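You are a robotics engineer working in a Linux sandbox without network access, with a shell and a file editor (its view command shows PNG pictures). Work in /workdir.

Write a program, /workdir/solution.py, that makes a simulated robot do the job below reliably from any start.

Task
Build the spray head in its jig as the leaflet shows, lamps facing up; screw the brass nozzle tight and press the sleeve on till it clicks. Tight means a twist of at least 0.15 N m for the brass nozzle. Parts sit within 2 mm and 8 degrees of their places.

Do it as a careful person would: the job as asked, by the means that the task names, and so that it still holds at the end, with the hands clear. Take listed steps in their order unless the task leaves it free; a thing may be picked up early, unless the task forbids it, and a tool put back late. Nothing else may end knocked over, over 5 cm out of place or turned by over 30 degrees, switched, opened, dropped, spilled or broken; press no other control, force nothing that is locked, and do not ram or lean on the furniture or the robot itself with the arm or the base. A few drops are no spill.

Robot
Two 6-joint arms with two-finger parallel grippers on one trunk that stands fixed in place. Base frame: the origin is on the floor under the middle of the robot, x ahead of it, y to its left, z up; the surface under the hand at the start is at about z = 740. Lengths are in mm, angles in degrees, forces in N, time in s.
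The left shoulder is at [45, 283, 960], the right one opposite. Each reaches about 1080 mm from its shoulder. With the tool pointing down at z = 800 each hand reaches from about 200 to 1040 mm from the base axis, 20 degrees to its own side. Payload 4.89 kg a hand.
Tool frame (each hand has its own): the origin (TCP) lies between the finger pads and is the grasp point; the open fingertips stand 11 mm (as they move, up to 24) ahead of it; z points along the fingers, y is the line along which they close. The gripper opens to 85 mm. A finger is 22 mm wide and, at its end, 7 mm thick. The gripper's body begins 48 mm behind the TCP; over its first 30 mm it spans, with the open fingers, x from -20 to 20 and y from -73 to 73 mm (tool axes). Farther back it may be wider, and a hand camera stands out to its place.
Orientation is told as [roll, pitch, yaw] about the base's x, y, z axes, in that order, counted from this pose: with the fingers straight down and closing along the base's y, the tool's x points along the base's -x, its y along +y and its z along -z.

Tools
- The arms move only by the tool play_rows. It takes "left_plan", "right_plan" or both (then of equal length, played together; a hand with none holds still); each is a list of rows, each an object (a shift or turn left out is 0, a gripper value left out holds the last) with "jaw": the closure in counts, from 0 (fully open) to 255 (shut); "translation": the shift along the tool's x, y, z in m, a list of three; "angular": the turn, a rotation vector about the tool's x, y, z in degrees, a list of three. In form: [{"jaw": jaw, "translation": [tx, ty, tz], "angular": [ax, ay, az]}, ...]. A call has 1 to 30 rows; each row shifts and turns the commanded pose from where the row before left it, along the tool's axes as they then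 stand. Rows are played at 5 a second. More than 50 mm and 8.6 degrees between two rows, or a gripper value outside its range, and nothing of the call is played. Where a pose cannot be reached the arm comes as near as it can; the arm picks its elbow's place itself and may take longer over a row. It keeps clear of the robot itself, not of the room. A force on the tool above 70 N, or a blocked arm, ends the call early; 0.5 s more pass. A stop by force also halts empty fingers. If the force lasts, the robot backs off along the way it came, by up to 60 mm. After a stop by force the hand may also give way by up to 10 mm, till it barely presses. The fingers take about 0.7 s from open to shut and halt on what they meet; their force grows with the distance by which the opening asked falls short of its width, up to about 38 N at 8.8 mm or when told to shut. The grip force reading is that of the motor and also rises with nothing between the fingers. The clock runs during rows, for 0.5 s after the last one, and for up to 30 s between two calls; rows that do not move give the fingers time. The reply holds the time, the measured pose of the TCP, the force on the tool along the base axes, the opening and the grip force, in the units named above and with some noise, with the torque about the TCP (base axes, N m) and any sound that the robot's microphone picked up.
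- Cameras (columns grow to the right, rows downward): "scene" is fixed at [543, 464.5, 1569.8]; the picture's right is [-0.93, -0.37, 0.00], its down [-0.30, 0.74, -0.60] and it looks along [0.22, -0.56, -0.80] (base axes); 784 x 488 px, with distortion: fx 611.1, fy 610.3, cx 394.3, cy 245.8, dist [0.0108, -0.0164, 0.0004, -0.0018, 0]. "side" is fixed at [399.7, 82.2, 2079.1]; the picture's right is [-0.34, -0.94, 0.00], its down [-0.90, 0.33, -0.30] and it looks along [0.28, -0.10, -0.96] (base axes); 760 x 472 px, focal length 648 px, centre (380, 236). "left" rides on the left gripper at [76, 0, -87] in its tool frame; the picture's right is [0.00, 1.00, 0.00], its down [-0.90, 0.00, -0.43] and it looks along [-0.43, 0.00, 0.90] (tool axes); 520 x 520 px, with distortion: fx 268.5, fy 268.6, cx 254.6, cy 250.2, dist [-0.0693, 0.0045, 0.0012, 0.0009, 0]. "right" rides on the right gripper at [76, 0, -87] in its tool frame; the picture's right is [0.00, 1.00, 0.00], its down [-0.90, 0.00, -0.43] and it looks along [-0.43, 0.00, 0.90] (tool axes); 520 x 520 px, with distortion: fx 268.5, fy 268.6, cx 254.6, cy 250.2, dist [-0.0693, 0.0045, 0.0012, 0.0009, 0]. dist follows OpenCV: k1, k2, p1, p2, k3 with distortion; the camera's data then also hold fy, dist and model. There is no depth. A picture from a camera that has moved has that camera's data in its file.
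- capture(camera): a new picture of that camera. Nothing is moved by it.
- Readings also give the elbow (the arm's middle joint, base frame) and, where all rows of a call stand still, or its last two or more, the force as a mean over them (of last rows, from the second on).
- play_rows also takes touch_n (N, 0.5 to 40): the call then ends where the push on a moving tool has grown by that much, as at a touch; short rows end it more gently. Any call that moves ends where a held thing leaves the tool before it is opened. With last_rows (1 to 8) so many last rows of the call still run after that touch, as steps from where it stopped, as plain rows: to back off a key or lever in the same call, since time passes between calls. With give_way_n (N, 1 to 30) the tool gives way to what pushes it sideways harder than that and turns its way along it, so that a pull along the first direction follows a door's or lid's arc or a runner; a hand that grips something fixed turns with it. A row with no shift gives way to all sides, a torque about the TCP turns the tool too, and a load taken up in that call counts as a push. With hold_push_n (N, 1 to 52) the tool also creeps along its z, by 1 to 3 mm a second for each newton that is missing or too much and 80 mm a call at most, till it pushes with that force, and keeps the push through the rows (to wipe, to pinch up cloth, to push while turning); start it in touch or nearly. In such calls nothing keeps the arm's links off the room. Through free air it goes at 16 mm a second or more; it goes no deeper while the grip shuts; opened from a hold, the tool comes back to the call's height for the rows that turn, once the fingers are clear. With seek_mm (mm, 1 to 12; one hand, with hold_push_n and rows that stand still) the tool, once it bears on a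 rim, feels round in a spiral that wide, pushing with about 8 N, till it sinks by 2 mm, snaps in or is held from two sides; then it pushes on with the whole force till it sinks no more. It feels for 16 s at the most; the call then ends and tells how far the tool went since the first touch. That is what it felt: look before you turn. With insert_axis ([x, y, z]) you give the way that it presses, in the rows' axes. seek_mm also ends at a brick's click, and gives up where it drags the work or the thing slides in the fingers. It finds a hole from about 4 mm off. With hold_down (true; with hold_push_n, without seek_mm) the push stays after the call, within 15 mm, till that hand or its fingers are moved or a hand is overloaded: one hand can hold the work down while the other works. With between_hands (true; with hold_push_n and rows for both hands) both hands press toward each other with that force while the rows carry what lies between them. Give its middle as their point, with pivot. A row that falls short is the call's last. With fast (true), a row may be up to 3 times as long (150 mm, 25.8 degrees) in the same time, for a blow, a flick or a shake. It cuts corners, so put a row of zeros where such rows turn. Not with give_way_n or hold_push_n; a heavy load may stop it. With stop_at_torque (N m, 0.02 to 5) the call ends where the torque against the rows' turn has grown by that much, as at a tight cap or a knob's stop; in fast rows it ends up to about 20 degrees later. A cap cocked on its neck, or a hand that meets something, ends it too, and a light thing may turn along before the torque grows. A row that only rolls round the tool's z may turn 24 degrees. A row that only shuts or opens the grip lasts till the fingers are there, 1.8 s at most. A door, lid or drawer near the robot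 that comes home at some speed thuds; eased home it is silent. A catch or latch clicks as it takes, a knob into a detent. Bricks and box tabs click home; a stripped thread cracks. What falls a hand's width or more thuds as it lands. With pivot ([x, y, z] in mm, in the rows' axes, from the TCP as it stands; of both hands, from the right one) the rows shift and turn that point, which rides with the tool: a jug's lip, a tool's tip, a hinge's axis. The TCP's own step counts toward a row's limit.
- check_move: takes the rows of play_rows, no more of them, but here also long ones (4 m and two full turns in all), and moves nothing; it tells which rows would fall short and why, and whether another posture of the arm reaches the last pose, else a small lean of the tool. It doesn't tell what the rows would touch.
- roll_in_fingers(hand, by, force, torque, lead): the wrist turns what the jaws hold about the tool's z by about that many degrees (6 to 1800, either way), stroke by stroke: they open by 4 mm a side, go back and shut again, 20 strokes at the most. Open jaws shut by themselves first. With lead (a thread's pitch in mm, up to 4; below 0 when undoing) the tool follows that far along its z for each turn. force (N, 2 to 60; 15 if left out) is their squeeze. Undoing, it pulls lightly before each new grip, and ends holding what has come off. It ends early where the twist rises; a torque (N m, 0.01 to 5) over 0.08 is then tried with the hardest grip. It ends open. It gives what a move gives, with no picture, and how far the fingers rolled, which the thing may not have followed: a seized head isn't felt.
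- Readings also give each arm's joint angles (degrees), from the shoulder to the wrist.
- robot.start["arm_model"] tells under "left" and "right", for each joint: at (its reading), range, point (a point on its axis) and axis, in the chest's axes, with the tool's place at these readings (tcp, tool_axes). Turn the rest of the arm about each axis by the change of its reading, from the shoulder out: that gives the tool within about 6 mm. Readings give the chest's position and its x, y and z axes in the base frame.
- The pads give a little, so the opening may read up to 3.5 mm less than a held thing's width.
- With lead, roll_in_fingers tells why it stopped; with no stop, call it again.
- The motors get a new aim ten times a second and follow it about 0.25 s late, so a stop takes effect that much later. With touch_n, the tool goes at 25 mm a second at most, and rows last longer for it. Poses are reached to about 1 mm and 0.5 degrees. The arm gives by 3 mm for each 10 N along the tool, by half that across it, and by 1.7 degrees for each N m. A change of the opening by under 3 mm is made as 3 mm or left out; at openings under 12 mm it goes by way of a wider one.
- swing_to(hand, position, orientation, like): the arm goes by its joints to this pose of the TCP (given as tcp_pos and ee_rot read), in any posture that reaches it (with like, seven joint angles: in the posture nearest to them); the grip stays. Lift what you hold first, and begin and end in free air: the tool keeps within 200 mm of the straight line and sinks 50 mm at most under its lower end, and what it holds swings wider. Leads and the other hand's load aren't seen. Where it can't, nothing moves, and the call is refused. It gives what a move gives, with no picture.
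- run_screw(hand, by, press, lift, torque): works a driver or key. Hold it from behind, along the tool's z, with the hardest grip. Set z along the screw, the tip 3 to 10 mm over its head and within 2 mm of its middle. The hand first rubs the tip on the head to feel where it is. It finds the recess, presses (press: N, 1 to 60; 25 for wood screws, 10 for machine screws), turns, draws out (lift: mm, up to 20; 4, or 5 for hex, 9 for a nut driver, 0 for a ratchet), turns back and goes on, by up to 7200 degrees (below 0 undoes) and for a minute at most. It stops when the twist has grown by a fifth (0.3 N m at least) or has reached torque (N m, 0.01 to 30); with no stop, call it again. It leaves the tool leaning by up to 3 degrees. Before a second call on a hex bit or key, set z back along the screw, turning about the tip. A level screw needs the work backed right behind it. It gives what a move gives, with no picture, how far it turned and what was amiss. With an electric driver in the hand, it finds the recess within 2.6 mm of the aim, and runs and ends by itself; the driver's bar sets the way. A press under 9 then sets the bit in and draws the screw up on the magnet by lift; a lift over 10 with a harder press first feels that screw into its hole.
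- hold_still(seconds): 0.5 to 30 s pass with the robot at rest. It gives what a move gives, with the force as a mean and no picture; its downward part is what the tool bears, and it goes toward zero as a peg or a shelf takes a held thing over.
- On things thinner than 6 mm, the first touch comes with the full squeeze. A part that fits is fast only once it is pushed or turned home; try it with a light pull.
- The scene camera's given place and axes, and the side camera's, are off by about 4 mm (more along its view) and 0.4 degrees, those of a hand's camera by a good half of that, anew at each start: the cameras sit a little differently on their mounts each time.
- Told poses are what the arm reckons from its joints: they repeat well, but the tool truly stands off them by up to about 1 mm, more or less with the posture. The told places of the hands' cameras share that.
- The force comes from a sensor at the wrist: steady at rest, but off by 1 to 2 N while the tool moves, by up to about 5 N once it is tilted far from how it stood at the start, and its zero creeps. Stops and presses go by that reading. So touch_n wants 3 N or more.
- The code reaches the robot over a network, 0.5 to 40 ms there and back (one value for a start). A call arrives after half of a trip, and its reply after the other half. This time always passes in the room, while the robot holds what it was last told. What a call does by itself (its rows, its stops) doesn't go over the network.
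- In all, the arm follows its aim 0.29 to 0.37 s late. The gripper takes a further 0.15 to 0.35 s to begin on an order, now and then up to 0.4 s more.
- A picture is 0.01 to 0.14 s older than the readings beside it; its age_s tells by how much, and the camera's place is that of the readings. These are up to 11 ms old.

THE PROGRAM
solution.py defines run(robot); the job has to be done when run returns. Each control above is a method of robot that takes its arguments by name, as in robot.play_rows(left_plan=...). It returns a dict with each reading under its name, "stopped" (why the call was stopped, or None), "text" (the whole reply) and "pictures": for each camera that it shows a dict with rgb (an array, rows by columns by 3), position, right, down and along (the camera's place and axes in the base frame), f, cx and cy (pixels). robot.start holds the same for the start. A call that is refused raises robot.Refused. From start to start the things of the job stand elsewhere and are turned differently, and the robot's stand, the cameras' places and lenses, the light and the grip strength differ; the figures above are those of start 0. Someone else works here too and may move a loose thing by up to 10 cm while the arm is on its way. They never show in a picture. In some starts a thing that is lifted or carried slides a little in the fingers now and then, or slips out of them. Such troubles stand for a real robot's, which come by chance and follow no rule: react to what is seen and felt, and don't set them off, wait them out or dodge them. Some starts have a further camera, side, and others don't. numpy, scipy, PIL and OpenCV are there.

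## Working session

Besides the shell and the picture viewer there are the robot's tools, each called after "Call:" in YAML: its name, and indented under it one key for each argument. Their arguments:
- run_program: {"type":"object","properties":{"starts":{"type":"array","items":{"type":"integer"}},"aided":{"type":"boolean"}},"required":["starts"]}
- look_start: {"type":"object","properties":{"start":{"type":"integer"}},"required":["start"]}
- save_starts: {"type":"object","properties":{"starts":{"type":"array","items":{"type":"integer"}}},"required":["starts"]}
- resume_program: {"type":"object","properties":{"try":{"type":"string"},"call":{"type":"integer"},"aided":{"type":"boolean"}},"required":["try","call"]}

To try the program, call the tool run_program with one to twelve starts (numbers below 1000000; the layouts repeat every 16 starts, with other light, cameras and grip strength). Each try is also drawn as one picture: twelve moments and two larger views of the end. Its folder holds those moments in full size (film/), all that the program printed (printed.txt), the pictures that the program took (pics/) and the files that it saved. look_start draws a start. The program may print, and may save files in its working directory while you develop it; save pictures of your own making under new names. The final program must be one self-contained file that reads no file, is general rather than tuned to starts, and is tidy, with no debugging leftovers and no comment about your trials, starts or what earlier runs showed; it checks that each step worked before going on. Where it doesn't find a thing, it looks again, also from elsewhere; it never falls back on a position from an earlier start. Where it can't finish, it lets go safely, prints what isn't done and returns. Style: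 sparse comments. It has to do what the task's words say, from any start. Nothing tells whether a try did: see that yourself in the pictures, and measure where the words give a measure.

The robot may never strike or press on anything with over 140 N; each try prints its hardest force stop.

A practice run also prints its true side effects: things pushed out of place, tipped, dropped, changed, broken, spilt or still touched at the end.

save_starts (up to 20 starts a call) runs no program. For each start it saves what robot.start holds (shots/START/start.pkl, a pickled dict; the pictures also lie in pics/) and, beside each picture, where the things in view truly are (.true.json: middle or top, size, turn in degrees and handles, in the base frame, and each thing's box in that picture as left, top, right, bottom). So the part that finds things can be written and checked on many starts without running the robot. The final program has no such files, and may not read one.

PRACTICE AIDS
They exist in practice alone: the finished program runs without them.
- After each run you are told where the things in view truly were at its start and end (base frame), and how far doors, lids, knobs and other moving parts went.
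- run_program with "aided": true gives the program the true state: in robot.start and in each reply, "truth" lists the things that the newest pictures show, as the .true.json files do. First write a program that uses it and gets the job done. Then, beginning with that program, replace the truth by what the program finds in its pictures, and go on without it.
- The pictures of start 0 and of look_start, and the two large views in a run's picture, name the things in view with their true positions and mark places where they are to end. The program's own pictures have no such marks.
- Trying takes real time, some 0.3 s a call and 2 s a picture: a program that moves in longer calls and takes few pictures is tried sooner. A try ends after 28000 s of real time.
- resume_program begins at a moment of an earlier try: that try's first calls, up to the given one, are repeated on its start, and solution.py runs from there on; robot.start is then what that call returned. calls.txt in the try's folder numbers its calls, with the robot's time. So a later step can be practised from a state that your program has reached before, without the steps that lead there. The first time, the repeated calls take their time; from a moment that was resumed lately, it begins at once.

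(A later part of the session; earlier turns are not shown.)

```bash
cd /workdir; cat src/c_parts.py src/d_hand.py
```

```text
# ---------------------------------------------------------------- the parts

class Part:
    """Its frame has the origin under its lower end and z up its axis, as it is assembled.

    band: the stretch to grip, of the given width; fingers: the lowest that a finger may reach beside it;
    entry, seat: its height over the pocket's floor where the close fit begins, and where it ends up.
    """

    def __init__(self, name, colour, shapes, length, radius, band, width, fingers, entry, seat, reversible=False):
        self.name, self.colour, self.shapes, self.length, self.radius = name, colour, shapes, length, radius
        self.band, self.width, self.fingers, self.entry, self.seat = band, width, fingers, entry, seat
        self.reversible = reversible
        self.middle = Z * length / 2
        self.round = [s for s in shapes if isinstance(s, Lathe)]
        profile = np.concatenate([np.linspace(s.outline[:-1], s.outline[1:], 5).reshape(-1, 2) for s in self.round])
        self.skin = np.unique(np.round([level(a) * r + Z * h for r, h in profile for a in range(0, 360, 30)]), axis=0)

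    def placed(self, middle, axis):
        R = swing(Z, axis)
        return Pose(middle - R @ self.middle, R)


FOOT = Box((-11, -11, 0), (11, 11, 14), "white")
TRUNK = Lathe([(0, 14), (18.5, 14), (18.5, 21), (16.2, 21), (16.2, 30.8), (7, 30.8), (7, 56), (4.5, 56),
               (4.5, 34), (0, 34)], "white")
LAMPS = [Box((9.8, -2, 1.7), (13.8, 2, 3.6), "white", 45 * k) for k in range(8)]

BODY = Part("head body", "white", [FOOT, TRUNK], 56, 18.5, band=(35, 56), width=14, fingers=33.5, entry=10, seat=0)
LAMP = Part("lamp ring", "blue", [tube(16, 7.6, 0, 1.7, "blue")], 3.6, 16,
            band=(-1.5, 3.6), width=32, fingers=-6, entry=56, seat=31)
LENS = Part("lens ring", "mint", [tube(16, 7.8, 0, 9, "mint")], 9, 16,
            band=(1, 9), width=32, fingers=-3, entry=56, seat=34.6, reversible=True)
STRAINER = Part("strainer", "green", [Lathe([(0, 0), (4, 0), (4, 15), (0, 15)], "steel"),
                                      Lathe([(0, 15), (6, 15), (6, 25), (3, 25), (3, 17), (0, 17)], "green")], 25, 6,
                band=(17, 25), width=12, fingers=6, entry=56, seat=41)
CORE = Part("swirl core", "red", [Lathe([(0, 0), (2.4, 0), (2.4, 6), (6, 6), (6, 15), (3.6, 18), (0, 18)], "red")], 18, 6,
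            band=(8, 15), width=12, fingers=-3, entry=66, seat=60)
NOZZLE = Part("brass nozzle", "gold", [Lathe([(7.6, 0), (11.1, 0), (11.1, 37), (2, 42), (0, 42), (0, 35), (7.6, 35)], "gold")],
              42, 11.3, band=(14, 37), width=22.4, fingers=7, entry=56, seat=45)
SLEEVE = Part("head sleeve", "white", [tube(19, 16.6, 0, 52, "white")], 52, 19,
              band=(20, 52), width=38, fingers=13, entry=44, seat=21, reversible=True)
PARTS = [BODY, LAMP, LENS, STRAINER, CORE, NOZZLE, SLEEVE]


def resting_axes(part):
    """The directions in which a loose part's axis may point, each with the height of its middle."""
    ways = [(Z, part.length / 2)] + ([] if part.reversible else [(-Z, part.length / 2)])
    if part.length > part.radius:
        for yaw in range(0, 180 if part.reversible else 360, 15):
            for rise in (0, 14, -14):
                ways.append((turn(Z * yaw) @ turn(Y * -rise) @ X, part.radius + (3 if rise else 0)))
    return ways


def locate(part, views, near, reach=12.0, others=()):
    """The pose of a loose part that lies within reach of a point."""
    step = 1.6 / np.mean([v.scale(near) for v in views])
    step = max(step, reach / 9)
    gap = max(2.0, 0.8 * step * views[0].scale(near))
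    floors = (0, 4, 8, 12, 18) if part.length < part.radius else (0, 8)
    shifts = np.concatenate([grid((reach, step, X), (reach, step, Y)) + Z * f for f in floors])
    shapes = part.round
    tries = [best_shift(shapes, part.placed(at_height(near, TABLE + h), axis), views, shifts, others, gap)
             for axis, h in resting_axes(part)]
    tries.sort(key=lambda t: -t[0])
    picked = []
    for _, pose in tries:
        if len(picked) < 5 and all(angle(pose.axis, p.axis) > 25 for p in picked):
            picked.append(pose)
    fits = [refine(shapes, pose, views, (6, 4, 3, 2, 1.5), others=others, pivot=part.middle) for pose in picked]
    return sorted(fits, key=lambda f: -f.score)


# ---------------------------------------------------------------- the arms

def camera_pose(picture):
    R = np.array([picture["right"], picture["down"], picture["along"]], float).T
    return Pose(picture["position"], Rotation.from_matrix(R).as_matrix())


def jaw_for(opening):
    return int(np.clip(round((85.3 - opening) * 3), 0, 255))


class Hand:
    def __init__(self, rig, name):
        start = rig.robot.start
        self.rig, self.name, self.side = rig, name, 1 if name == "left" else -1
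        self.shoulder = np.add(start["chest position"], start["arm_model"][name]["point"][0])
        self.read(start)
        self.aim, self.doubt, self.held = self.pose, 1.0, None
        picture = start["pictures"][name]
        self.told_mount = self.pose.inverse() @ camera_pose(picture)
        self.mount, self.mount_fit = calibrate_mount(picture, self.told_mount)

    def read(self, reply):
        def value(key):
            return np.array(reply[f"{self.name}_{key}"], float)
        self.pose = Pose(value("tcp_pos"), Rotation.from_euler("xyz", value("ee_rot"), degrees=True).as_matrix() @ TOOL_DOWN)
        self.opening, self.squeeze, self.torque = float(value("opening")), float(value("grip_force")), value("wrist_torque")
        self.force = value("mean force" if f"{self.name}_mean force" in reply else "contact_force")

    def posture(self, pose):
        """How far the arm is stretched at a pose, the heading of its plane, and the turn of its last joint."""
        wrist = pose.p - 242 * pose.axis - self.shoulder
        plane = heading(wrist) + self.side * np.degrees(np.arcsin(134 / max(norm(wrist[:2]), 135)))
        across = level(plane + 90)
        outward = unit(np.cross(pose.axis, across))
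        roll = heading((-pose.R[:, 0] @ outward, -pose.R[:, 1] @ outward))
        return norm(wrist - 100 * outward + self.side * 134 * across), plane, roll

    def reaches(self, pose):
        stretch, _, roll = self.posture(pose)
        return 260 < stretch < 800 and abs(roll) < 166

    def facing(self, point):
        return self.posture(Pose(point, TOOL_DOWN))[1]

    def unwound(self, pose):
        """The pose as place, lean and yaw, with the yaw counted the way that the wrist can turn."""
        lean = swing(-Z, pose.axis)
        _, plane, roll = self.posture(pose)
        yaw = heading(-(lean.T @ pose.R)[:, 0])
        return np.r_[pose.p, turn_of(lean), plane + roll + wrap(yaw - plane - roll)]

    def path(self, goals, stride, start=None):
        poses, start = [], start or self.aim
        for goal in goals:
            a, b = self.unwound(start), self.unwound(goal)
            count = max(norm(b[:3] - a[:3]) / stride, (norm(b[3:6] - a[3:6]) + abs(b[6] - a[6])) / 8.4)
            for q in np.linspace(a, b, int(np.ceil(count - 1e-3)) + 1)[1:]:
                poses.append(Pose(q[:3], turn(q[3:6]) @ tool_axes(q[6])))
            start = goal
        return poses or [start]

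    def row_to(self, pose):
        step, self.aim = self.aim.inverse() @ pose, pose
        self.doubt += (norm(step.p) / 40) ** 2 + (norm(turn_of(step.R)) / 30) ** 2
        return {"translation": (step.p / 1000).tolist(), "angular": turn_of(step.R).tolist()}

    def track(self, trust):
        """Rows add to the commanded pose, which is not told: follow it through the noisy poses reached."""
        off = np.r_[self.pose.p - self.aim.p, turn_of(self.pose.R @ self.aim.R.T)]
        if not trust or norm(off[:3]) > 4 or norm(off[3:]) > 2:
            self.aim, self.doubt = self.pose, 1.0
            return
        gain = self.doubt / (self.doubt + 1)
        self.aim = Pose(self.aim.p + gain * off[:3], turn(gain * off[3:]) @ self.aim.R)
        self.doubt = gain + 0.05

    def move(self, *goals, stride=45.0, opening=None, **options):
        return self.rig.move({self: goals}, stride, {self: opening}, **options)

    def wait(self, rows=2, opening=None, **options):
        return self.rig.play({self: [self.aim] * rows}, {self: opening}, **options)

    def call(self, control, **arguments):
        reply = getattr(self.rig.robot, control)(hand=self.name, **arguments)
        self.rig.read(reply)
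        self.track(False)
        return reply

    def look(self):
        picture = self.rig.robot.capture(camera=self.name)["pictures"][self.name]
        tool = camera_pose(picture) @ self.told_mount.inverse()
        other = self.rig.other(self)
        view = View(picture, tool @ self.mount, [(gripper(self.opening), tool), (gripper(other.opening), other.pose)])
        view.tool = tool
        return view


class Rig:
    def __init__(self, robot):
        self.robot = robot
        self.hands = [Hand(self, "left"), Hand(self, "right")]

    def other(self, hand):
        return self.hands[hand is self.hands[0]]

    def read(self, reply):
        for hand in self.hands:
            hand.read(reply)

    def play(self, paths, openings={}, **options):
        count, reply = max(map(len, paths.values()), default=0), None
        for first in range(0, count, 30):
            plans = {}
            for hand, path in paths.items():
                rows = [hand.row_to(path[min(i, len(path) - 1)]) for i in range(first, min(first + 30, count))]
                if openings.get(hand) is not None:
                    rows[0]["jaw"] = jaw_for(openings[hand])
                plans[hand.name + "_plan"] = rows
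            reply = self.robot.play_rows(**plans, **options)
            self.read(reply)
            for hand in paths:
                hand.track(not reply["stopped"] and "hold_push_n" not in options)
            if reply["stopped"]:
                break
        return reply

    def move(self, goals, stride=45.0, openings={}, **options):
        """Takes each hand through its poses and lets it come to rest."""
        paths = {hand: hand.path(poses, stride) for hand, poses in goals.items()}
        return self.play({hand: path + path[-1:] for hand, path in paths.items()}, openings, **options)
```

```bash
cd /workdir; cat src/e_survey.py src/f_grip.py
```

```text
# ---------------------------------------------------------------- finding things

class JigFrame:
    """The blue frame round the pocket; its origin lies in the middle of the pocket's floor."""

    def __init__(self, outer=26.5, pocket=11.5, high=10.0):
        self.walls = [Box((-outer, pocket, 0), (outer, outer, high), "blue", 90 * k) for k in range(4)]
        side = [((outer, outer, high * u), Z, X, Y) for u in (0.25, 0.5, 0.75)]
        for u in np.linspace(-0.9, 0.9, 12):
            side += [((outer * u, outer, high), X, Y, Z), ((outer * u, outer, 0), X, Y, -Z), ((pocket * u, pocket, high), X, -Y, Z)]
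        rows = np.concatenate([np.array(side) @ turn(Z * 90 * k).T for k in range(4)])
        self.fixed = Edges(*rows.transpose(1, 0, 2), np.full(len(rows), "blue"))

    def edges(self, eye):
        return self.fixed

    def hides(self, points, eye, margin):
        return np.any([wall.hides(points, eye, margin) for wall in self.walls], axis=0)


JIG = JigFrame()
JIG_PLATE = Box((-50, -55, -12), (50, 55, 0))
LEAFLET = Box((0, -210, 0), (3, 210, 285))
LEAFLET_LEAN = turn(Y * 22)
CELL = 2.0
PLAN = np.stack(np.meshgrid(np.arange(260, 1120, CELL), np.arange(-620, 620, CELL), TABLE + 10, indexing="ij"), -1)[:, :, 0]


def spots(views, colour, size, hidden=(), most=4):
    """Places where a patch of that colour and size stands out, the clearest first."""
    found = []
    for view in views:
        if not hasattr(view, "plan"):
            view.plan = view.project(PLAN).astype(np.float32)
        like = view.layer(colour)[..., 3]
        if colour == "white":
            like = like * ramp(view.image[..., 1], 90, 230)
        like = cv2.remap(like, view.plan, None, cv2.INTER_LINEAR)
        inner, outer = (cv2.GaussianBlur(like, (0, 0), k * size / CELL) for k in (0.25, 0.7))
        peak = inner - 1.15 * outer
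        cells = np.argwhere((peak == cv2.dilate(peak, np.ones((9, 9)))) & (peak > 0.025))
        points = PLAN[tuple(cells.T)]
        sharp = np.clip([1.5 * view.scale(p) for p in points], 0, 1)
        keep = view.sees(points, hidden)
        found += list(zip((peak[tuple(cells.T)] * sharp)[keep], points[keep]))
    places = []
    for _, point in sorted(found, key=lambda f: -f[0]):
        if all(norm(point - p) > size * 0.7 + 8 for p in places):
            places.append(point)
    return places[:most]


def best_views(views, point, count=3):
    ring = point + grid((14, 14, X), (14, 14, Y))
    worth = [view.sees(ring).mean() ** 2 * view.scale(point) for view in views]
    return [views[i] for i in np.argsort(worth)[::-1][:count] if worth[i] > 0.4 * max(worth)]


def find_jig(views):
    fits = []
    for spot in spots(views, "blue", 50):
        some, shifts = best_views(views, spot), grid((16, 2, X), (16, 2, Y))
        tries = [best_shift([JIG], Pose(at_height(spot, TABLE + 12), turn(Z * yaw)), some, shifts) for yaw in range(-40, 50, 10)]
        if some:
            fits.append(refine([JIG], max(tries, key=lambda t: t[0])[1], some, slack=(6, 6, 1, 0.1, 0.1, 8)))
    return max(fits, key=lambda f: f.score, default=None)


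def find_leaflet(views, jig):
    """The middle of the lower edge of the sheet that leans behind the jig."""
    across, up = np.linspace(-200, 200, 17), np.linspace(10, 130, 5)
    paper = [(0, y, 7) for y in across] + [(0, s * 202, z) for s in (-1, 1) for z in up]
    beside = [(0, s * 222, z) for s in (-1, 1) for z in up]
    points = np.r_[np.array(paper + beside) @ LEAFLET_LEAN.T, [(-9, y, 0) for y in across]]
    sign = np.where(np.arange(len(points)) < len(paper), 1, -1)
    bright = [cv2.GaussianBlur(v.layer("white")[..., 3] * ramp(v.image[..., 1], 110, 200), (0, 0), 1.2) for v in views]
    for image, view in zip(bright, views):
        image[view.image[..., 1] < 45] = np.nan
    best = Pose(at_height(jig.p + X * 140, TABLE))
    for reach, step, yaws in ((100, 6, range(-12, 13, 4)), (12, 2, range(-3, 4))):
        shifts, tries = grid((reach, step, X), (2 * reach, 2.5 * step, Y)), []
        for yaw in yaws:
            pose = Pose(best.p, turn(Z * yaw) @ best.R)
            score = np.zeros(len(shifts))
            for image, view in zip(bright, views):
                pixels = view.project(pose.out(points) + shifts[:, None])
                inside = ((pixels > 0) & (pixels < view.size)).all(-1)
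                score += (np.nan_to_num(sample(image, pixels) - 0.4) * inside) @ sign
            tries.append((score.max(), pose.moved(shifts[np.argmax(score)])))
        best = max(tries, key=lambda t: t[0])[1]
    return Pose(best.p, best.R @ LEAFLET_LEAN)


# ---------------------------------------------------------------- room to move, and grips

CAMERA_AND_WRIST = [Box((54, -25, -116), (100, 25, -68)), Box((30, -10, -135), (70, 10, -95)), Box((-48, -48, -300), (48, 48, -150))]
Grip = namedtuple("Grip", "cost hand tool opening")


@lru_cache(None)
def hand_shapes(opening):
    return gripper(opening) + CAMERA_AND_WRIST


@lru_cache(None)
def hand_corners(opening):
    signs = np.array(list(product((-1, 1), repeat=3)))
    return np.array([s.frame.out(signs * s.half) for s in hand_shapes(opening)])


def finger_room(tool, opening, points):
    """The gap from the fingers to the nearest of the points, and that from the rest of the hand to them or the table."""
    local = tool.into(points)
    local = local[(np.abs(local[:, :2]) < 130).all(1) & (local[:, 2] > -330) & (local[:, 2] < 55)]
    gaps = np.array([s.distance(local).min(initial=30.0) for s in hand_shapes(round(opening))])
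    above = tool.out(hand_corners(round(opening)))[..., 2].min(1) - TABLE
    slim = [0, 1, 4, 6]
    return gaps[slim].min(), np.delete(np.minimum(gaps, above), slim).min()


def wrist_room(hand, tool, points):
    wrist = tool.p - 242 * tool.axis
    across = level(hand.posture(tool)[1] + 90)
    joint = wrist - 100 * unit(np.cross(tool.axis, across))
    balls = [(wrist + joint) / 2, joint, joint + 70 * hand.side * across, joint + 140 * hand.side * across]
    return min(min(norm(points - b).min(), b[2] - TABLE) for b in balls) - 62


def pad_place(part, pose, R, floor, to_insert):
    """The tool's pose that lays the pads best on the part's band, and the length of their contact."""
    tip, middle = fingertip(part.width), np.mean(part.band)
    heights = np.arange(part.band[0] - 20, part.band[1], 0.5) + 0.25
    spots_on_pad = grid((10, 1, X), (13, 0.5, Z)) + Z * (tip - 13)
    axis = R.T @ pose.axis
    line = spots_on_pad[:, None] + (heights - middle)[:, None] * axis
    covered = (np.abs(line[..., 0]) < 11) & (line[..., 2] < tip) & (line[..., 2] > tip - 37)
    contact = 0.5 * covered[:, heights > part.band[0]].sum(1)
    places = pose.out(Z * middle) - spots_on_pad @ R.T
    corners = places[:, None] + np.array([(x, s * (part.width / 2 + 7), tip) for x in (-11, 11) for s in (-1, 1)]) @ R.T
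    allowed = corners[..., 2].min(1) > floor + 1.2
    if to_insert or part is BODY:
        allowed &= ~covered[:, heights < part.band[0]].any(1) & (pose.into(corners)[..., 2].min(1) > part.fingers)
    worth = np.minimum(contact, 22) - 0.15 * np.abs(spots_on_pad[:, 0]) - 0.02 * np.abs(spots_on_pad[:, 2] - tip + 8)
    best = np.argmax(np.where(allowed, worth, -99))
    return Pose(places[best], R), contact[best] * allowed[best]


def over_board(tool, opening, views, hidden):
    """The share of the fingertips that would come down on a kitting board."""
    ends = [(x, s * (opening / 2 + y), fingertip(opening)) for x in (-12, -6, 0, 6, 12) for y in (-3, 3, 9) for s in (-1, 1)]
    ends = tool.out(ends)
    ends = ends[ends[:, 2] < TABLE + 9.5]
    if not len(ends) or not views:
        return 0.0
    ends[:, 2] = TABLE + 8
    grey = [np.where(v.sees(ends, hidden), sample(v.layer("white"), v.project(ends))[:, 3], np.nan) for v in views]
    return float((np.fmin.reduce(grey) > 0.5).sum() / 10)


def grips(hands, part, pose, pitches, obstacles, views=(), to_insert=True):
    """Ways to take a part, the best first. pitches: angles between the fingers and the part's axis, each with a cost."""
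    found, lowest = [], pose.out(part.skin)[:, 2].min()
    upright = abs(pose.axis[2]) > 0.8
    for flip in (np.eye(3), turn(X * 180))[:1 + part.reversible]:
        pose = pose @ Pose(part.middle - flip @ part.middle, flip)
        top_side = 0 if upright else heading(pose.R.T @ Z)
        spins = range(0, 360, 10) if upright else [top_side + k for k in (0, 180, -12, 12, -24, 24)]
        for (pitch, cost), spin in product(pitches, spins):
            R = pose.R @ tool_axes(spin, pitch)
            if R[2, 2] > -0.5:
                continue
            for floor in (TABLE, TABLE + 8):
                if floor < lowest - 5 and floor == TABLE:
                    continue
                tool, contact = pad_place(part, pose, R, floor, to_insert)
                able = [h for h in hands if h.reaches(tool) and h.reaches(tool @ Pose(-Z * 60))]
                if contact < 2.5 or not able:
                    break
                board = over_board(tool, part.width + 10, views, [(part.round, pose)]) if floor == TABLE else 0
                for play in (16, 9):
                    gaps = np.min([finger_room(tool @ Pose(-Z * back), part.width + play, obstacles) for back in (0, 25, 55)], axis=0)
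                    tight = 1.5 * max(0, 5 - gaps[0]) ** 2 + 0.3 * max(0, 16 - gaps[1]) ** 1.5 + (16 - play) * 0.4
                    for hand in able:
                        wrist = wrist_room(hand, tool, obstacles)
                        stretch, _, roll = hand.posture(tool)
                        if gaps[0] > 0.5 and gaps[1] > 4 and wrist > 5:
                            found.append(Grip(cost + tight + 0.2 * max(0, 30 - wrist) + 25 * min(board, 1) + 24 / contact + 25 * abs(R[2, 1])
                                              + abs(roll) / 40 + 0.1 * max(0, stretch - 760) + max(0, -hand.side * tool.p[1]) / 25,
                                              hand, tool, part.width + play))
                    if gaps[0] > 5:
                        break
                if not board:
                    break
    return sorted(found, key=lambda g: g.cost)
```

```bash
cd /workdir; cat src/g_job.py; cat dev/hook.py dev/build.sh dev/resume.sh dev/e5.py dev/e6.py
```

```text
# ---------------------------------------------------------------- the job

Held = namedtuple("Held", "part pose")
SURVEYS = [((830, 215), (590, 170)), ((700, 400), (720, 130), (880, 330), (450, 300))]


class Job:
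    def __init__(self, robot):
        self.rig = Rig(robot)
        self.hands = self.rig.hands
        self.jig = self.leaflet = None
        self.loose, self.built = {}, {}

    # ------------------------------------------------------------ moving about

    def obstacles(self, without=None):
        sheet = grid((210, 12, Y), (144, 12, Z)) + Z * 144
        plate, frame = grid((50, 5, X), (55, 5, Y)), grid((26, 4.3, X), (26, 4.3, Y)) + Z * 10
        cloud = [self.leaflet.out(sheet), self.jig.out(plate), self.jig.out(frame)]
        cloud += [pose.out(part.skin) for part, pose in {**self.loose, **self.built}.items() if part is not without]
        return np.concatenate(cloud)

    def room(self, hand, tool, points, opening):
        gap = min(*finger_room(tool, opening, points), wrist_room(hand, tool, points))
        gap = min(gap, tool.out(hand_corners(round(opening)))[..., 2].min() - TABLE - 25)
        if hand.held:
            part, pose = hand.held.part, tool @ hand.held.pose
            local = pose.into(points)
            gap = min(gap, pose.out(part.skin)[:, 2].min() - TABLE - 25, *(s.distance(local).min() for s in part.round))
        return gap

    def route(self, hand, goal, opening=None):
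        """The lowest clear way to a pose: up, across and down."""
        points, start = self.obstacles(), hand.aim
        opening = max(hand.opening, opening or 0)
        for height in range(int(min(start.p[2], goal.p[2])), 1100, 15):
            ends = [Pose(at_height(p.p, max(height, p.p[2])), p.R) for p in (start, goal)]
            if all(self.room(hand, p, points, opening) > 14 for p in [ends[0]] + hand.path(ends[1:], 25, ends[0])):
                return ends + [goal]
        raise Trouble("no clear way for the arm")

    def travel(self, hand, goal, opening=None):
        reply = hand.move(*self.route(hand, goal, opening), opening=opening)
        if reply["stopped"] or norm(hand.pose.p - goal.p) > 8:
            raise Trouble(f"the {hand.name} arm did not get to its place")

    def park(self, *hands):
        homes = {h: Pose((470, 400 * h.side, 980), tool_axes(0)) for h in hands}
        routes = {h: self.route(h, home, 85) for h, home in homes.items() if norm(h.pose.p - home.p) > 20}
        if routes:
            self.rig.move(routes, openings=dict.fromkeys(routes, 85.3))

    def viewpoint(self, hand, tool):
        """The nearest pose, drawn back and up from this one, that is free and within reach."""
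        points, back = self.obstacles(), unit(at_height(hand.shoulder - tool.p, 0))
        for rise, away in sorted(product(range(0, 121, 20), range(0, 181, 20)), key=sum):
            pose = tool.moved(back * away + Z * rise)
            if hand.reaches(pose) and self.room(hand, pose, points, 85) > 18:
                return pose
        raise Trouble("no place to look from")

    # ------------------------------------------------------------ looking for things

    def fixtures(self):
        return [([LEAFLET], self.leaflet), ([JIG_PLATE, JIG], self.jig)] + [(p.round, pose) for p, pose in self.built.items()]

    def survey(self, stations):
        views = []
        self.rig.move({h: [Pose(at_height(h.aim.p, max(h.aim.p[2], 1000)), h.aim.R)] for h in self.hands if h.aim.p[2] < 960})
        for x, y in stations:
            self.rig.move({h: [Pose((x, y * h.side, 1030 if x > 850 else 1000), tool_axes(0))] for h in self.hands},
                          openings=dict.fromkeys(self.hands, 85.3))
            views += [h.look() for h in self.hands]
        if self.jig is None:
            fit = find_jig(views)
            if fit is None or fit.share < 0.7:
                return
            self.jig = Pose(at_height(fit.pose.p, TABLE + 12), turn(Z * heading(fit.pose.R[:, 0])))
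            self.leaflet = find_leaflet(views, self.jig)
            note("jig", self.jig.p, fit.score, "leaflet", self.leaflet.p)
        self.loose = {}
        for part in PARTS:
            if part not in self.built:
                fit = self.search(part, views)
                if fit:
                    self.loose[part] = fit.pose

    def search(self, part, views, reach=22):
        fits = []
        for spot in spots(views, part.colour, 2 * part.radius, self.fixtures(), 5 if part.colour == "white" else 3):
            some = best_views(views, spot)
            if some:
                fits.append(locate(part, some, spot, reach, self.fixtures())[0])
                if fits[-1].score > 0.36 and fits[-1].share > 0.8 and part.colour != "white":
                    break
        best = max(fits, key=lambda f: f.score, default=None)
        note("search", part.name, [(round(f.score, 2), round(f.share, 2)) for f in fits], best and best.pose.out(part.middle), best and best.pose.axis, _truth.get(part.name, {}).get("centre"))
        return best if best and best.score > 0.15 else None

    def inspect(self, part):
        """Looks closely, from two sides, where the part was last seen."""
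        spot = self.loose[part].out(part.middle)
        hand = min(self.hands, key=lambda h: norm(h.shoulder - spot))
        self.park(self.rig.other(hand))
        yaw, views = hand.facing(spot), []
        sides = sorted((-60, 60), key=lambda s: norm(spot + s * level(yaw + 90) - hand.pose.p))
        for side in sides:
            tool = Pose(at_height(spot - 20 * level(yaw) + side * level(yaw + 90), TABLE + 115), tool_axes(yaw, -20))
            self.travel(hand, self.viewpoint(hand, tool), 85.3)
            views.append(hand.look())
        fit = locate(part, views, spot, 12, self.fixtures())[0]
        note("inspect", part.name, fit.score, fit.share, fit.pose.out(part.middle), fit.pose.axis, _truth.get(part.name, {}).get("centre"))
        if fit.score < 0.22 or fit.share < 0.6:
            fit = self.search(part, views)
            if fit:
                self.loose[part] = fit.pose
            else:
                del self.loose[part]
            return None
        self.loose[part] = fit.pose
        return views

    def find(self, part):
        surveys = iter(SURVEYS * 2)
        for _ in range(8):
            if part in self.loose:
                views = self.inspect(part)
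                if views:
                    return views
            else:
                stations = next(surveys, None)
                if stations is None:
                    break
                self.survey(stations)
        raise Trouble(f"the {part.name} is nowhere to be seen")

    # ------------------------------------------------------------ taking parts

    def top(self):
        """The height of what stands in the jig, over the pocket's floor."""
        return max([10] + [p.seat + p.length for p in self.built])

    def over_jig(self, hand, held, height):
        """The tool's pose that holds a part upright over the jig, with the wrist towards its own arm."""
        centre = self.built.get(BODY, self.jig).p
        yaw = hand.facing(centre) - heading(held.pose.R.T @ Y) + 90
        if held.part is BODY:
            yaw += wrap(heading(self.jig.R[:, 0]) - yaw, 90)
        return Pose(at_height(centre, self.jig.p[2] + height), turn(Z * yaw)) @ held.pose.inverse()

    def holding(self, part, pose, tool):
        """How a part would sit in a hand; one that fits both ways up is taken with its upper end towards the wrist."""
        inside = tool.inverse() @ pose
        if part.reversible and inside.axis[2] > 0:
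            inside = inside @ Pose(2 * part.middle, turn(X * 180))
        return Held(part, inside)

    def direct_grips(self, part, pose, views=()):
        if abs(pose.axis[2]) > 0.8:
            pitches = [(0, 0), (-12, 4), (-24, 8), (-36, 13)]
        else:
            pitches = [(-45, 0), (-52, 2), (-38, 2), (-58, 5)]
        found = []
        for grip in grips(self.hands, part, pose, pitches, self.obstacles(part), views):
            held = self.holding(part, pose, grip.tool)
            ends = [self.over_jig(grip.hand, held, h) for h in (part.seat, self.top() + 30)]
            if all(grip.hand.reaches(end) for end in ends):
                askew = abs(wrap(heading(ends[0].R[:, 1]) - 90 - grip.hand.facing(self.jig.p)))
                found.append(grip._replace(cost=grip.cost + askew / 4))
        return sorted(found, key=lambda g: g.cost)

    def take(self, part, grip, views):
        hand, pose = grip.hand, self.loose[part]
        inside = grip.tool.inverse() @ pose
        self.park(self.rig.other(hand))
        back = next((b for b in range(35, 100, 10)
                     if self.room(hand, grip.tool @ Pose(-Z * b), self.obstacles(), grip.opening) > 6), 60)
        self.travel(hand, grip.tool @ Pose(-Z * back), grip.opening)
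        view = hand.look()
        _, near = best_shift(part.round, pose, [view], grid((5, 0.7, X), (5, 0.7, Y)), self.fixtures())
        fit = refine(part.round, near, [view], (3, 2, 1.5), (3, 3, 0.3, 1, 1, 2), self.fixtures(), part.middle)
        shift = at_height(fit.pose.out(part.middle) - pose.out(part.middle), 0)
        note("pregrasp", hand.name, grip.cost, back, fit.score, fit.share, shift, _truth.get(part.name, {}).get("centre"))
        if fit.score < 0.18 or fit.share < 0.5:
            raise Trouble(f"the {part.name} is no longer where it was")
        tool = grip.tool.moved(shift)
        self.loose[part] = pose.moved(shift)
        hand.move(tool @ Pose(-Z * back), tool, stride=5, touch_n=6)
        short = -tool.into(hand.pose.p)[2]
        if short > 3:
            hand.move(tool @ Pose(-Z * back))
            raise Trouble(f"the fingers met something beside the {part.name}")
        hand.wait(2, opening=0)
        gripped = hand.pose
        note("gripped", hand.opening, hand.squeeze, short)
        if not -4.5 < hand.opening - part.width < 2:
            hand.wait(2, opening=grip.opening)
            hand.move(tool @ Pose(-Z * back))
            raise Trouble(f"the {part.name} was not gripped")
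        held = self.holding(part, self.loose.pop(part), gripped)
        hand.held = Held(part, held.pose.moved(-Y * held.pose.out(Z * np.mean(part.band))[1]))
        hand.move(hand.aim.moved(Z * 30), stride=10)

    # ------------------------------------------------------------ fitting parts

    def watch(self, hand, height):
        """Brings the other hand's camera to look across the working hand's own."""
        watcher = self.rig.other(hand)
        yaw = heading(hand.aim.R[:, 1]) - 90 + 85 * hand.side
        R = tool_axes(yaw, -35)
        eye = self.jig.p + Z * (height + 75) - 190 * level(yaw)
        self.travel(watcher, self.viewpoint(watcher, Pose(eye - R @ watcher.mount.p, R)), 85.3)

    def stack(self):
        return [(p.round, pose) for p, pose in self.built.items()] + [([JIG], self.jig)]

    def aligned_views(self, hand, landmark, others):
        """Pictures from both hands, each camera shifted so that it shows the landmark exactly where it is known to be."""
        shapes, pose = landmark
        views = [hand.look(), self.rig.other(hand).look()]
        for view in views:
            shifts = grid((5, 0.7, view.camera.R[:, 0]), (5, 0.7, view.camera.R[:, 1]))
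            _, near = best_shift(shapes, pose, [view], shifts, others)
            fit = refine(shapes, near, [view], (3, 2, 1.5, 1.5), (1.5, 1.5, 1.5, 0.02, 0.02, 0.02), others)
            note("  align", view.index, fit.score, fit.share, fit.count, fit.pose.p - pose.p)
            view.camera = view.camera.moved(pose.p - fit.pose.p)
        return views

    def landmark(self, part):
        if part is BODY:
            return ([JIG], self.jig), []
        guide = STRAINER if part is CORE else BODY
        return (guide.round, self.built[guide]), [s for s in self.stack() if s[0] is not guide.round]

    def measure_held(self, hand):
        """Where the held part is, seen against what it has to fit."""
        part, guess = hand.held.part, hand.pose @ hand.held.pose
        landmark, others = self.landmark(part)
        views = self.aligned_views(hand, landmark, others + [(part.shapes, guess)])
        _, near = best_shift(part.shapes, guess, views, grid((4, 1, X), (4, 1, Y), (4, 1, Z)), self.stack())
        fit = refine(part.shapes, near, views, (4, 3, 2, 1.5, 1.5), (3, 3, 3, 4, 4, 4), self.stack(), part.middle)
        note("  held", fit.score, fit.share, fit.count, "off", fit.pose.p - guess.p, turn_of(fit.pose.R @ guess.R.T), "rel", fit.pose.p - landmark[1].p, fit.pose.axis)
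        if fit.score < 0.18 or fit.share < 0.5:
            raise Trouble(f"the {part.name} is not seen in the fingers")
        hand.held = Held(part, hand.pose.inverse() @ fit.pose)
        return fit.pose

    def centred(self, hand, height):
        """The tool's pose that holds its part straight over its place, at a height over the pocket's floor."""
        part, now = hand.held.part, hand.aim @ hand.held.pose
        R = swing(now.axis, Z) @ now.R
        if part is BODY:
            R = turn(Z * wrap(heading(self.jig.R[:, 0]) - heading(R[:, 0]), 90)) @ R
        return Pose(at_height(self.landmark(part)[0][1].p, self.jig.p[2] + height), R) @ hand.held.pose.inverse()

    def height(self, hand):
        return (hand.pose @ hand.held.pose).p[2] - self.jig.p[2]

    def insert(self, hand):
        part = hand.held.part
        self.travel(hand, self.over_jig(hand, hand.held, self.top() + 12))
        self.watch(hand, part.entry)
        self.measure_held(hand)
        for attempt in range(4):
            hand.move(self.centred(hand, self.height(hand)), self.centred(hand, part.entry + 4), stride=5, touch_n=6)
            self.measure_held(hand)
            hand.move(self.centred(hand, part.entry + 3), self.centred(hand, part.seat - 1.5), stride=2, touch_n=6)
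            note("  inserted", self.height(hand), part.seat, hand.force)
            if self.height(hand) < part.entry - 3 or part is NOZZLE:
                break
            hand.move(hand.aim.moved(Z * 5), stride=5)
        return hand.pose @ hand.held.pose

    def let_go(self, hand):
        part = hand.held.part
        hand.wait(2, opening=part.width + 12)
        hand.held = None
        hand.move(hand.aim @ Pose(-Z * 55), stride=15)

    def seen_seated(self, hand, part, guess):
        landmark, others = self.landmark(BODY if part is BODY else LAMP)
        views = self.aligned_views(hand, landmark, others + [(part.shapes, guess)])
        _, near = best_shift(part.round, guess, views, grid((1, 1, X), (1, 1, Y), (8, 0.7, Z)), self.stack())
        fit = refine(part.round, near, views, (3, 2, 1.5, 1.5), (1, 1, 2, 3, 3, 3), self.stack(), part.middle)
        note("  seated", fit.score, fit.share, fit.count, fit.pose.p - self.jig.p, fit.pose.axis, _truth.get(part.name, {}))
        return fit

    def fit_part(self, part):
        views = self.find(part)
        if part is BODY:
            tries = [refine(part.shapes, self.loose[part] @ Pose((0, 0, 0), turn(Z * yaw)), views, (3, 2, 1.5), (1, 1, 1, 1, 1, 10))
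                     for yaw in range(0, 90, 15)]
            note("foot", [(round(heading(f.pose.R[:, 0]) % 90), round(f.score, 3)) for f in tries], _truth[part.name]["yaw"] % 90)
            self.loose[part] = max(tries, key=lambda f: f.score).pose
        found = self.direct_grips(part, self.loose[part], views)
        note("grips", len(found), [round(g.cost, 1) for g in found[:4]])
        grip = found[0]
        self.take(part, grip, views)
        guess = self.insert(grip.hand)
        self.let_go(grip.hand)
        fit = self.seen_seated(grip.hand, part, guess)
        self.built[part] = Pose(fit.pose.p)
        self.park(self.rig.other(grip.hand))


import pickle as _pk, time as _tm
np.set_printoptions(suppress=True, precision=2, linewidth=200)
_log = dict(views=[], notes=[])
_look = Hand.look
def _hooked(self):
    v = _look(self); o = self.rig.other(self); pic = _last_pic[0]
    v.index = len(_log['views'])
    _pk.dump(dict(name=self.name, pic={k: pic[k] for k in pic}, tool=(v.tool.p, v.tool.R), mount=(self.mount.p, self.mount.R), opening=self.opening,
                  other=(o.pose.p, o.pose.R, o.opening), truth=dict(_truth)), open('view%03d.pkl' % v.index, 'wb'))
    _log['views'].append(1)
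    return v
Hand.look = _hooked
_last_pic = [None]; _truth = {}
class _Spy:
    def __init__(s, robot):
        s._r = robot; s.start = robot.start; s.Refused = robot.Refused; s._see(robot.start); s.n = 0; s.t = 0
        s.f = open('trace.txt', 'w')
    def _see(s, r):
        for t in r.get('truth') or []:
            if isinstance(t, dict): _truth[t['name']] = t
    def __getattr__(s, k):
        f = getattr(s._r, k)
        def g(**kw):
            _dump(s.n)
            r = f(**kw); s._see(r); s.n += 1; s.t = r.get('t', s.t)
            if k == 'capture':
                _last_pic[0] = r['pictures'][kw['camera']]
                s.f.write('%d capture %s view%03d\n' % (s.n, kw['camera'], len(_log['views'])))
            elif k != 'check_move':
                hs = [h for h in ('left', 'right') if h + '_plan' in kw or kw.get('hand') == h]
                opts = {a: b for a, b in kw.items() if not a.endswith('_plan')}
                s.f.write('%d t%.1f %s %s %s' % (s.n, s.t, k, opts or '', ' | '.join('%s n%d %s %s F%s T%s o%s g%s' % (h[0], len(kw.get(h + '_plan', [])), r[h + '_tcp_pos'], r[h + '_ee_rot'], r[h + '_contact_force'], r[h + '_wrist_torque'], r[h + '_opening'], r[h + '_grip_force']) for h in hs)))
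                known = ("left joints allow a turn about the tool's z of", "right joints allow a turn about the tool's z of", 'stopped', 'text', 't', 'pictures', 'truth', 'chest position', 'chest axes')
                extra = {a: b for a, b in r.items() if a not in known and not any(a == h + '_' + x for h in ('left', 'right') for x in ('tcp_pos', 'ee_rot', 'contact_force', 'wrist_torque', 'opening', 'grip_force', 'joint angles', 'elbow', 'mean force'))}
                s.f.write((' STOP ' + str(r['stopped']).split('; the commanded')[0].replace('the force on the tool changed by as much as was asked', 'touch') if r['stopped'] else '') + (' EXTRA ' + str(extra) if extra else '') + '\n')
            s.f.flush()
            return r
        return g
_job = [None]; _states = {}
_init = Job.__init__
def _pr(p): return None if p is None else (p.p.tolist(), p.R.tolist())
def _dump(n):
    j = _job[0]
    if j is None or not hasattr(j, 'built'): return
    _states[n] = dict(jig=_pr(j.jig), leaflet=_pr(j.leaflet), loose={p.name: _pr(q) for p, q in j.loose.items()}, built={p.name: _pr(q) for p, q in j.built.items()},
                      hands=[dict(mount=_pr(h.mount), told=_pr(h.told_mount), shoulder=h.shoulder.tolist(), held=h.held and (h.held.part.name, _pr(h.held.pose))) for h in j.hands])
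    _pk.dump(_states, open('states.pkl', 'wb'))
def _hinit(self, robot):
    _job[0] = self
    S = globals().get('_STATE')
    if not S: return _init(self, robot)
    reply = robot.hold_still(seconds=0.5); P = {p.name: p for p in PARTS}
    def _h(h, rig, name):
        d = S['hands'][name == 'right']; h.rig, h.name, h.side = rig, name, 1 if name == 'left' else -1
        h.shoulder = np.array(d['shoulder']); h.read(reply); h.aim, h.doubt = h.pose, 1.0
        h.mount, h.told_mount = Pose(*d['mount']), Pose(*d['told']); h.held = d['held'] and Held(P[d['held'][0]], Pose(*d['held'][1]))
    Hand.__init__ = _h; _init(self, robot)
    self.jig, self.leaflet = Pose(*S['jig']), Pose(*S['leaflet'])
    self.loose = {P[k]: Pose(*v) for k, v in S['loose'].items()}; self.built = {P[k]: Pose(*v) for k, v in S['built'].items()}
Job.__init__ = _hinit
_spy = [None]
def note(*a):
    _spy[0].f.write('   # ' + ' '.join(str(np.round(x, 2)) if isinstance(x, (float, np.ndarray, np.floating)) else str(x) for x in a) + '\n'); _spy[0].f.flush()
_run = run
def run(robot):
    _spy[0] = _Spy(robot)
    _run(_spy[0])
#!/bin/bash
# build.sh            -> final; build.sh dev [extra.py] -> with logging hook
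cd /workdir
if [ "$1" = dev ]; then cat src/*.py $2 dev/hook.py > solution.py; else cat src/*.py | grep -v '^\s*note(' > solution.py; fi
python3 -c "import ast;ast.parse(open('solution.py').read())" && wc -l solution.py
#!/bin/bash
# resume.sh run call [extra.py]: build a dev solution that starts from the job's state after that call
cd /workdir
cat src/*.py $3 dev/hook.py > solution.py
python3 -c "
import pickle; s=pickle.load(open('runs/$1/states.pkl','rb')); print('_STATE =', repr(s[min($2, max(s))]))" >> solution.py
python3 -c "import ast;ast.parse(open('solution.py').read())" && wc -l solution.py

def run(robot):
    job = Job(robot)
    job.survey(SURVEYS[0])
    for part in PARTS[:6]:
        job.fit_part(part)
    print('ok')

def twist_test(hand, steps, size):
    hand.wait(3, opening=0)
    out = []
    for k in range(steps):
        r = hand.move(hand.aim @ Pose((0, 0, 0), turn(Z * size)))
        out.append((round(hand.unwound(hand.pose)[6], 1), float(hand.torque[2])))
        if "sound" in r["text"] or "crack" in r["text"]: note(r["text"][-200:]); break
    note("twist", out)
    hand.wait(2, opening=36)

def run(robot):
    job = Job(robot); hand = job.hands[0]; other = job.hands[1]
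    c = np.array([831.5, -6.5, 752])
    R = tool_axes(hand.facing(c))
    tip = fingertip(22.4)
    job.travel(hand, Pose(c + Z * (49 + 42 + 15 + tip), R), 36)
    hand.move(Pose(c + Z * (49 + 16 + tip), R), stride=5, touch_n=6)
    r = hand.call("roll_in_fingers", by=1800, force=15, torque=0.25, lead=1.5)
    other.look(); note(_truth["brass nozzle"])
    hand.move(Pose(hand.pose.p, R))
    twist_test(hand, 5, 1.0)
    hand.move(hand.aim.moved(Z * 50))
    job.built[NOZZLE] = Pose(at_height(job.built[NOZZLE].p, 797))
    job.fit_part(SLEEVE)
    job.park(other)
    tip = fingertip(28)
    job.travel(hand, Pose(c + Z * (100 + tip), R), 28)
    job.watch(hand, 60)
    hand.move(Pose(c + Z * (74 + tip), R), stride=3, touch_n=5)
    other.look(); hand.look(); note(_truth["head sleeve"])
    for f in (10, 20, 30, 40):
        r = hand.wait(8, hold_push_n=f); print(r["text"][-120:] if "click" in r["text"] else "no click", f)
        other.look(); note(_truth["head sleeve"])
        if "click" in r["text"]: break
    hand.move(hand.aim.moved(Z * 10), stride=5)
    hand.wait(2, opening=36)
    other.look(); note(_truth["head sleeve"])
    hand.move(Pose(c + Z * (74.5 + fingertip(22.4)), R), stride=3, touch_n=5)
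    twist_test(hand, 14, 2.0)
    hand.move(hand.aim.moved(Z * 40), stride=15)
    other.look(); note(_truth["brass nozzle"])
```

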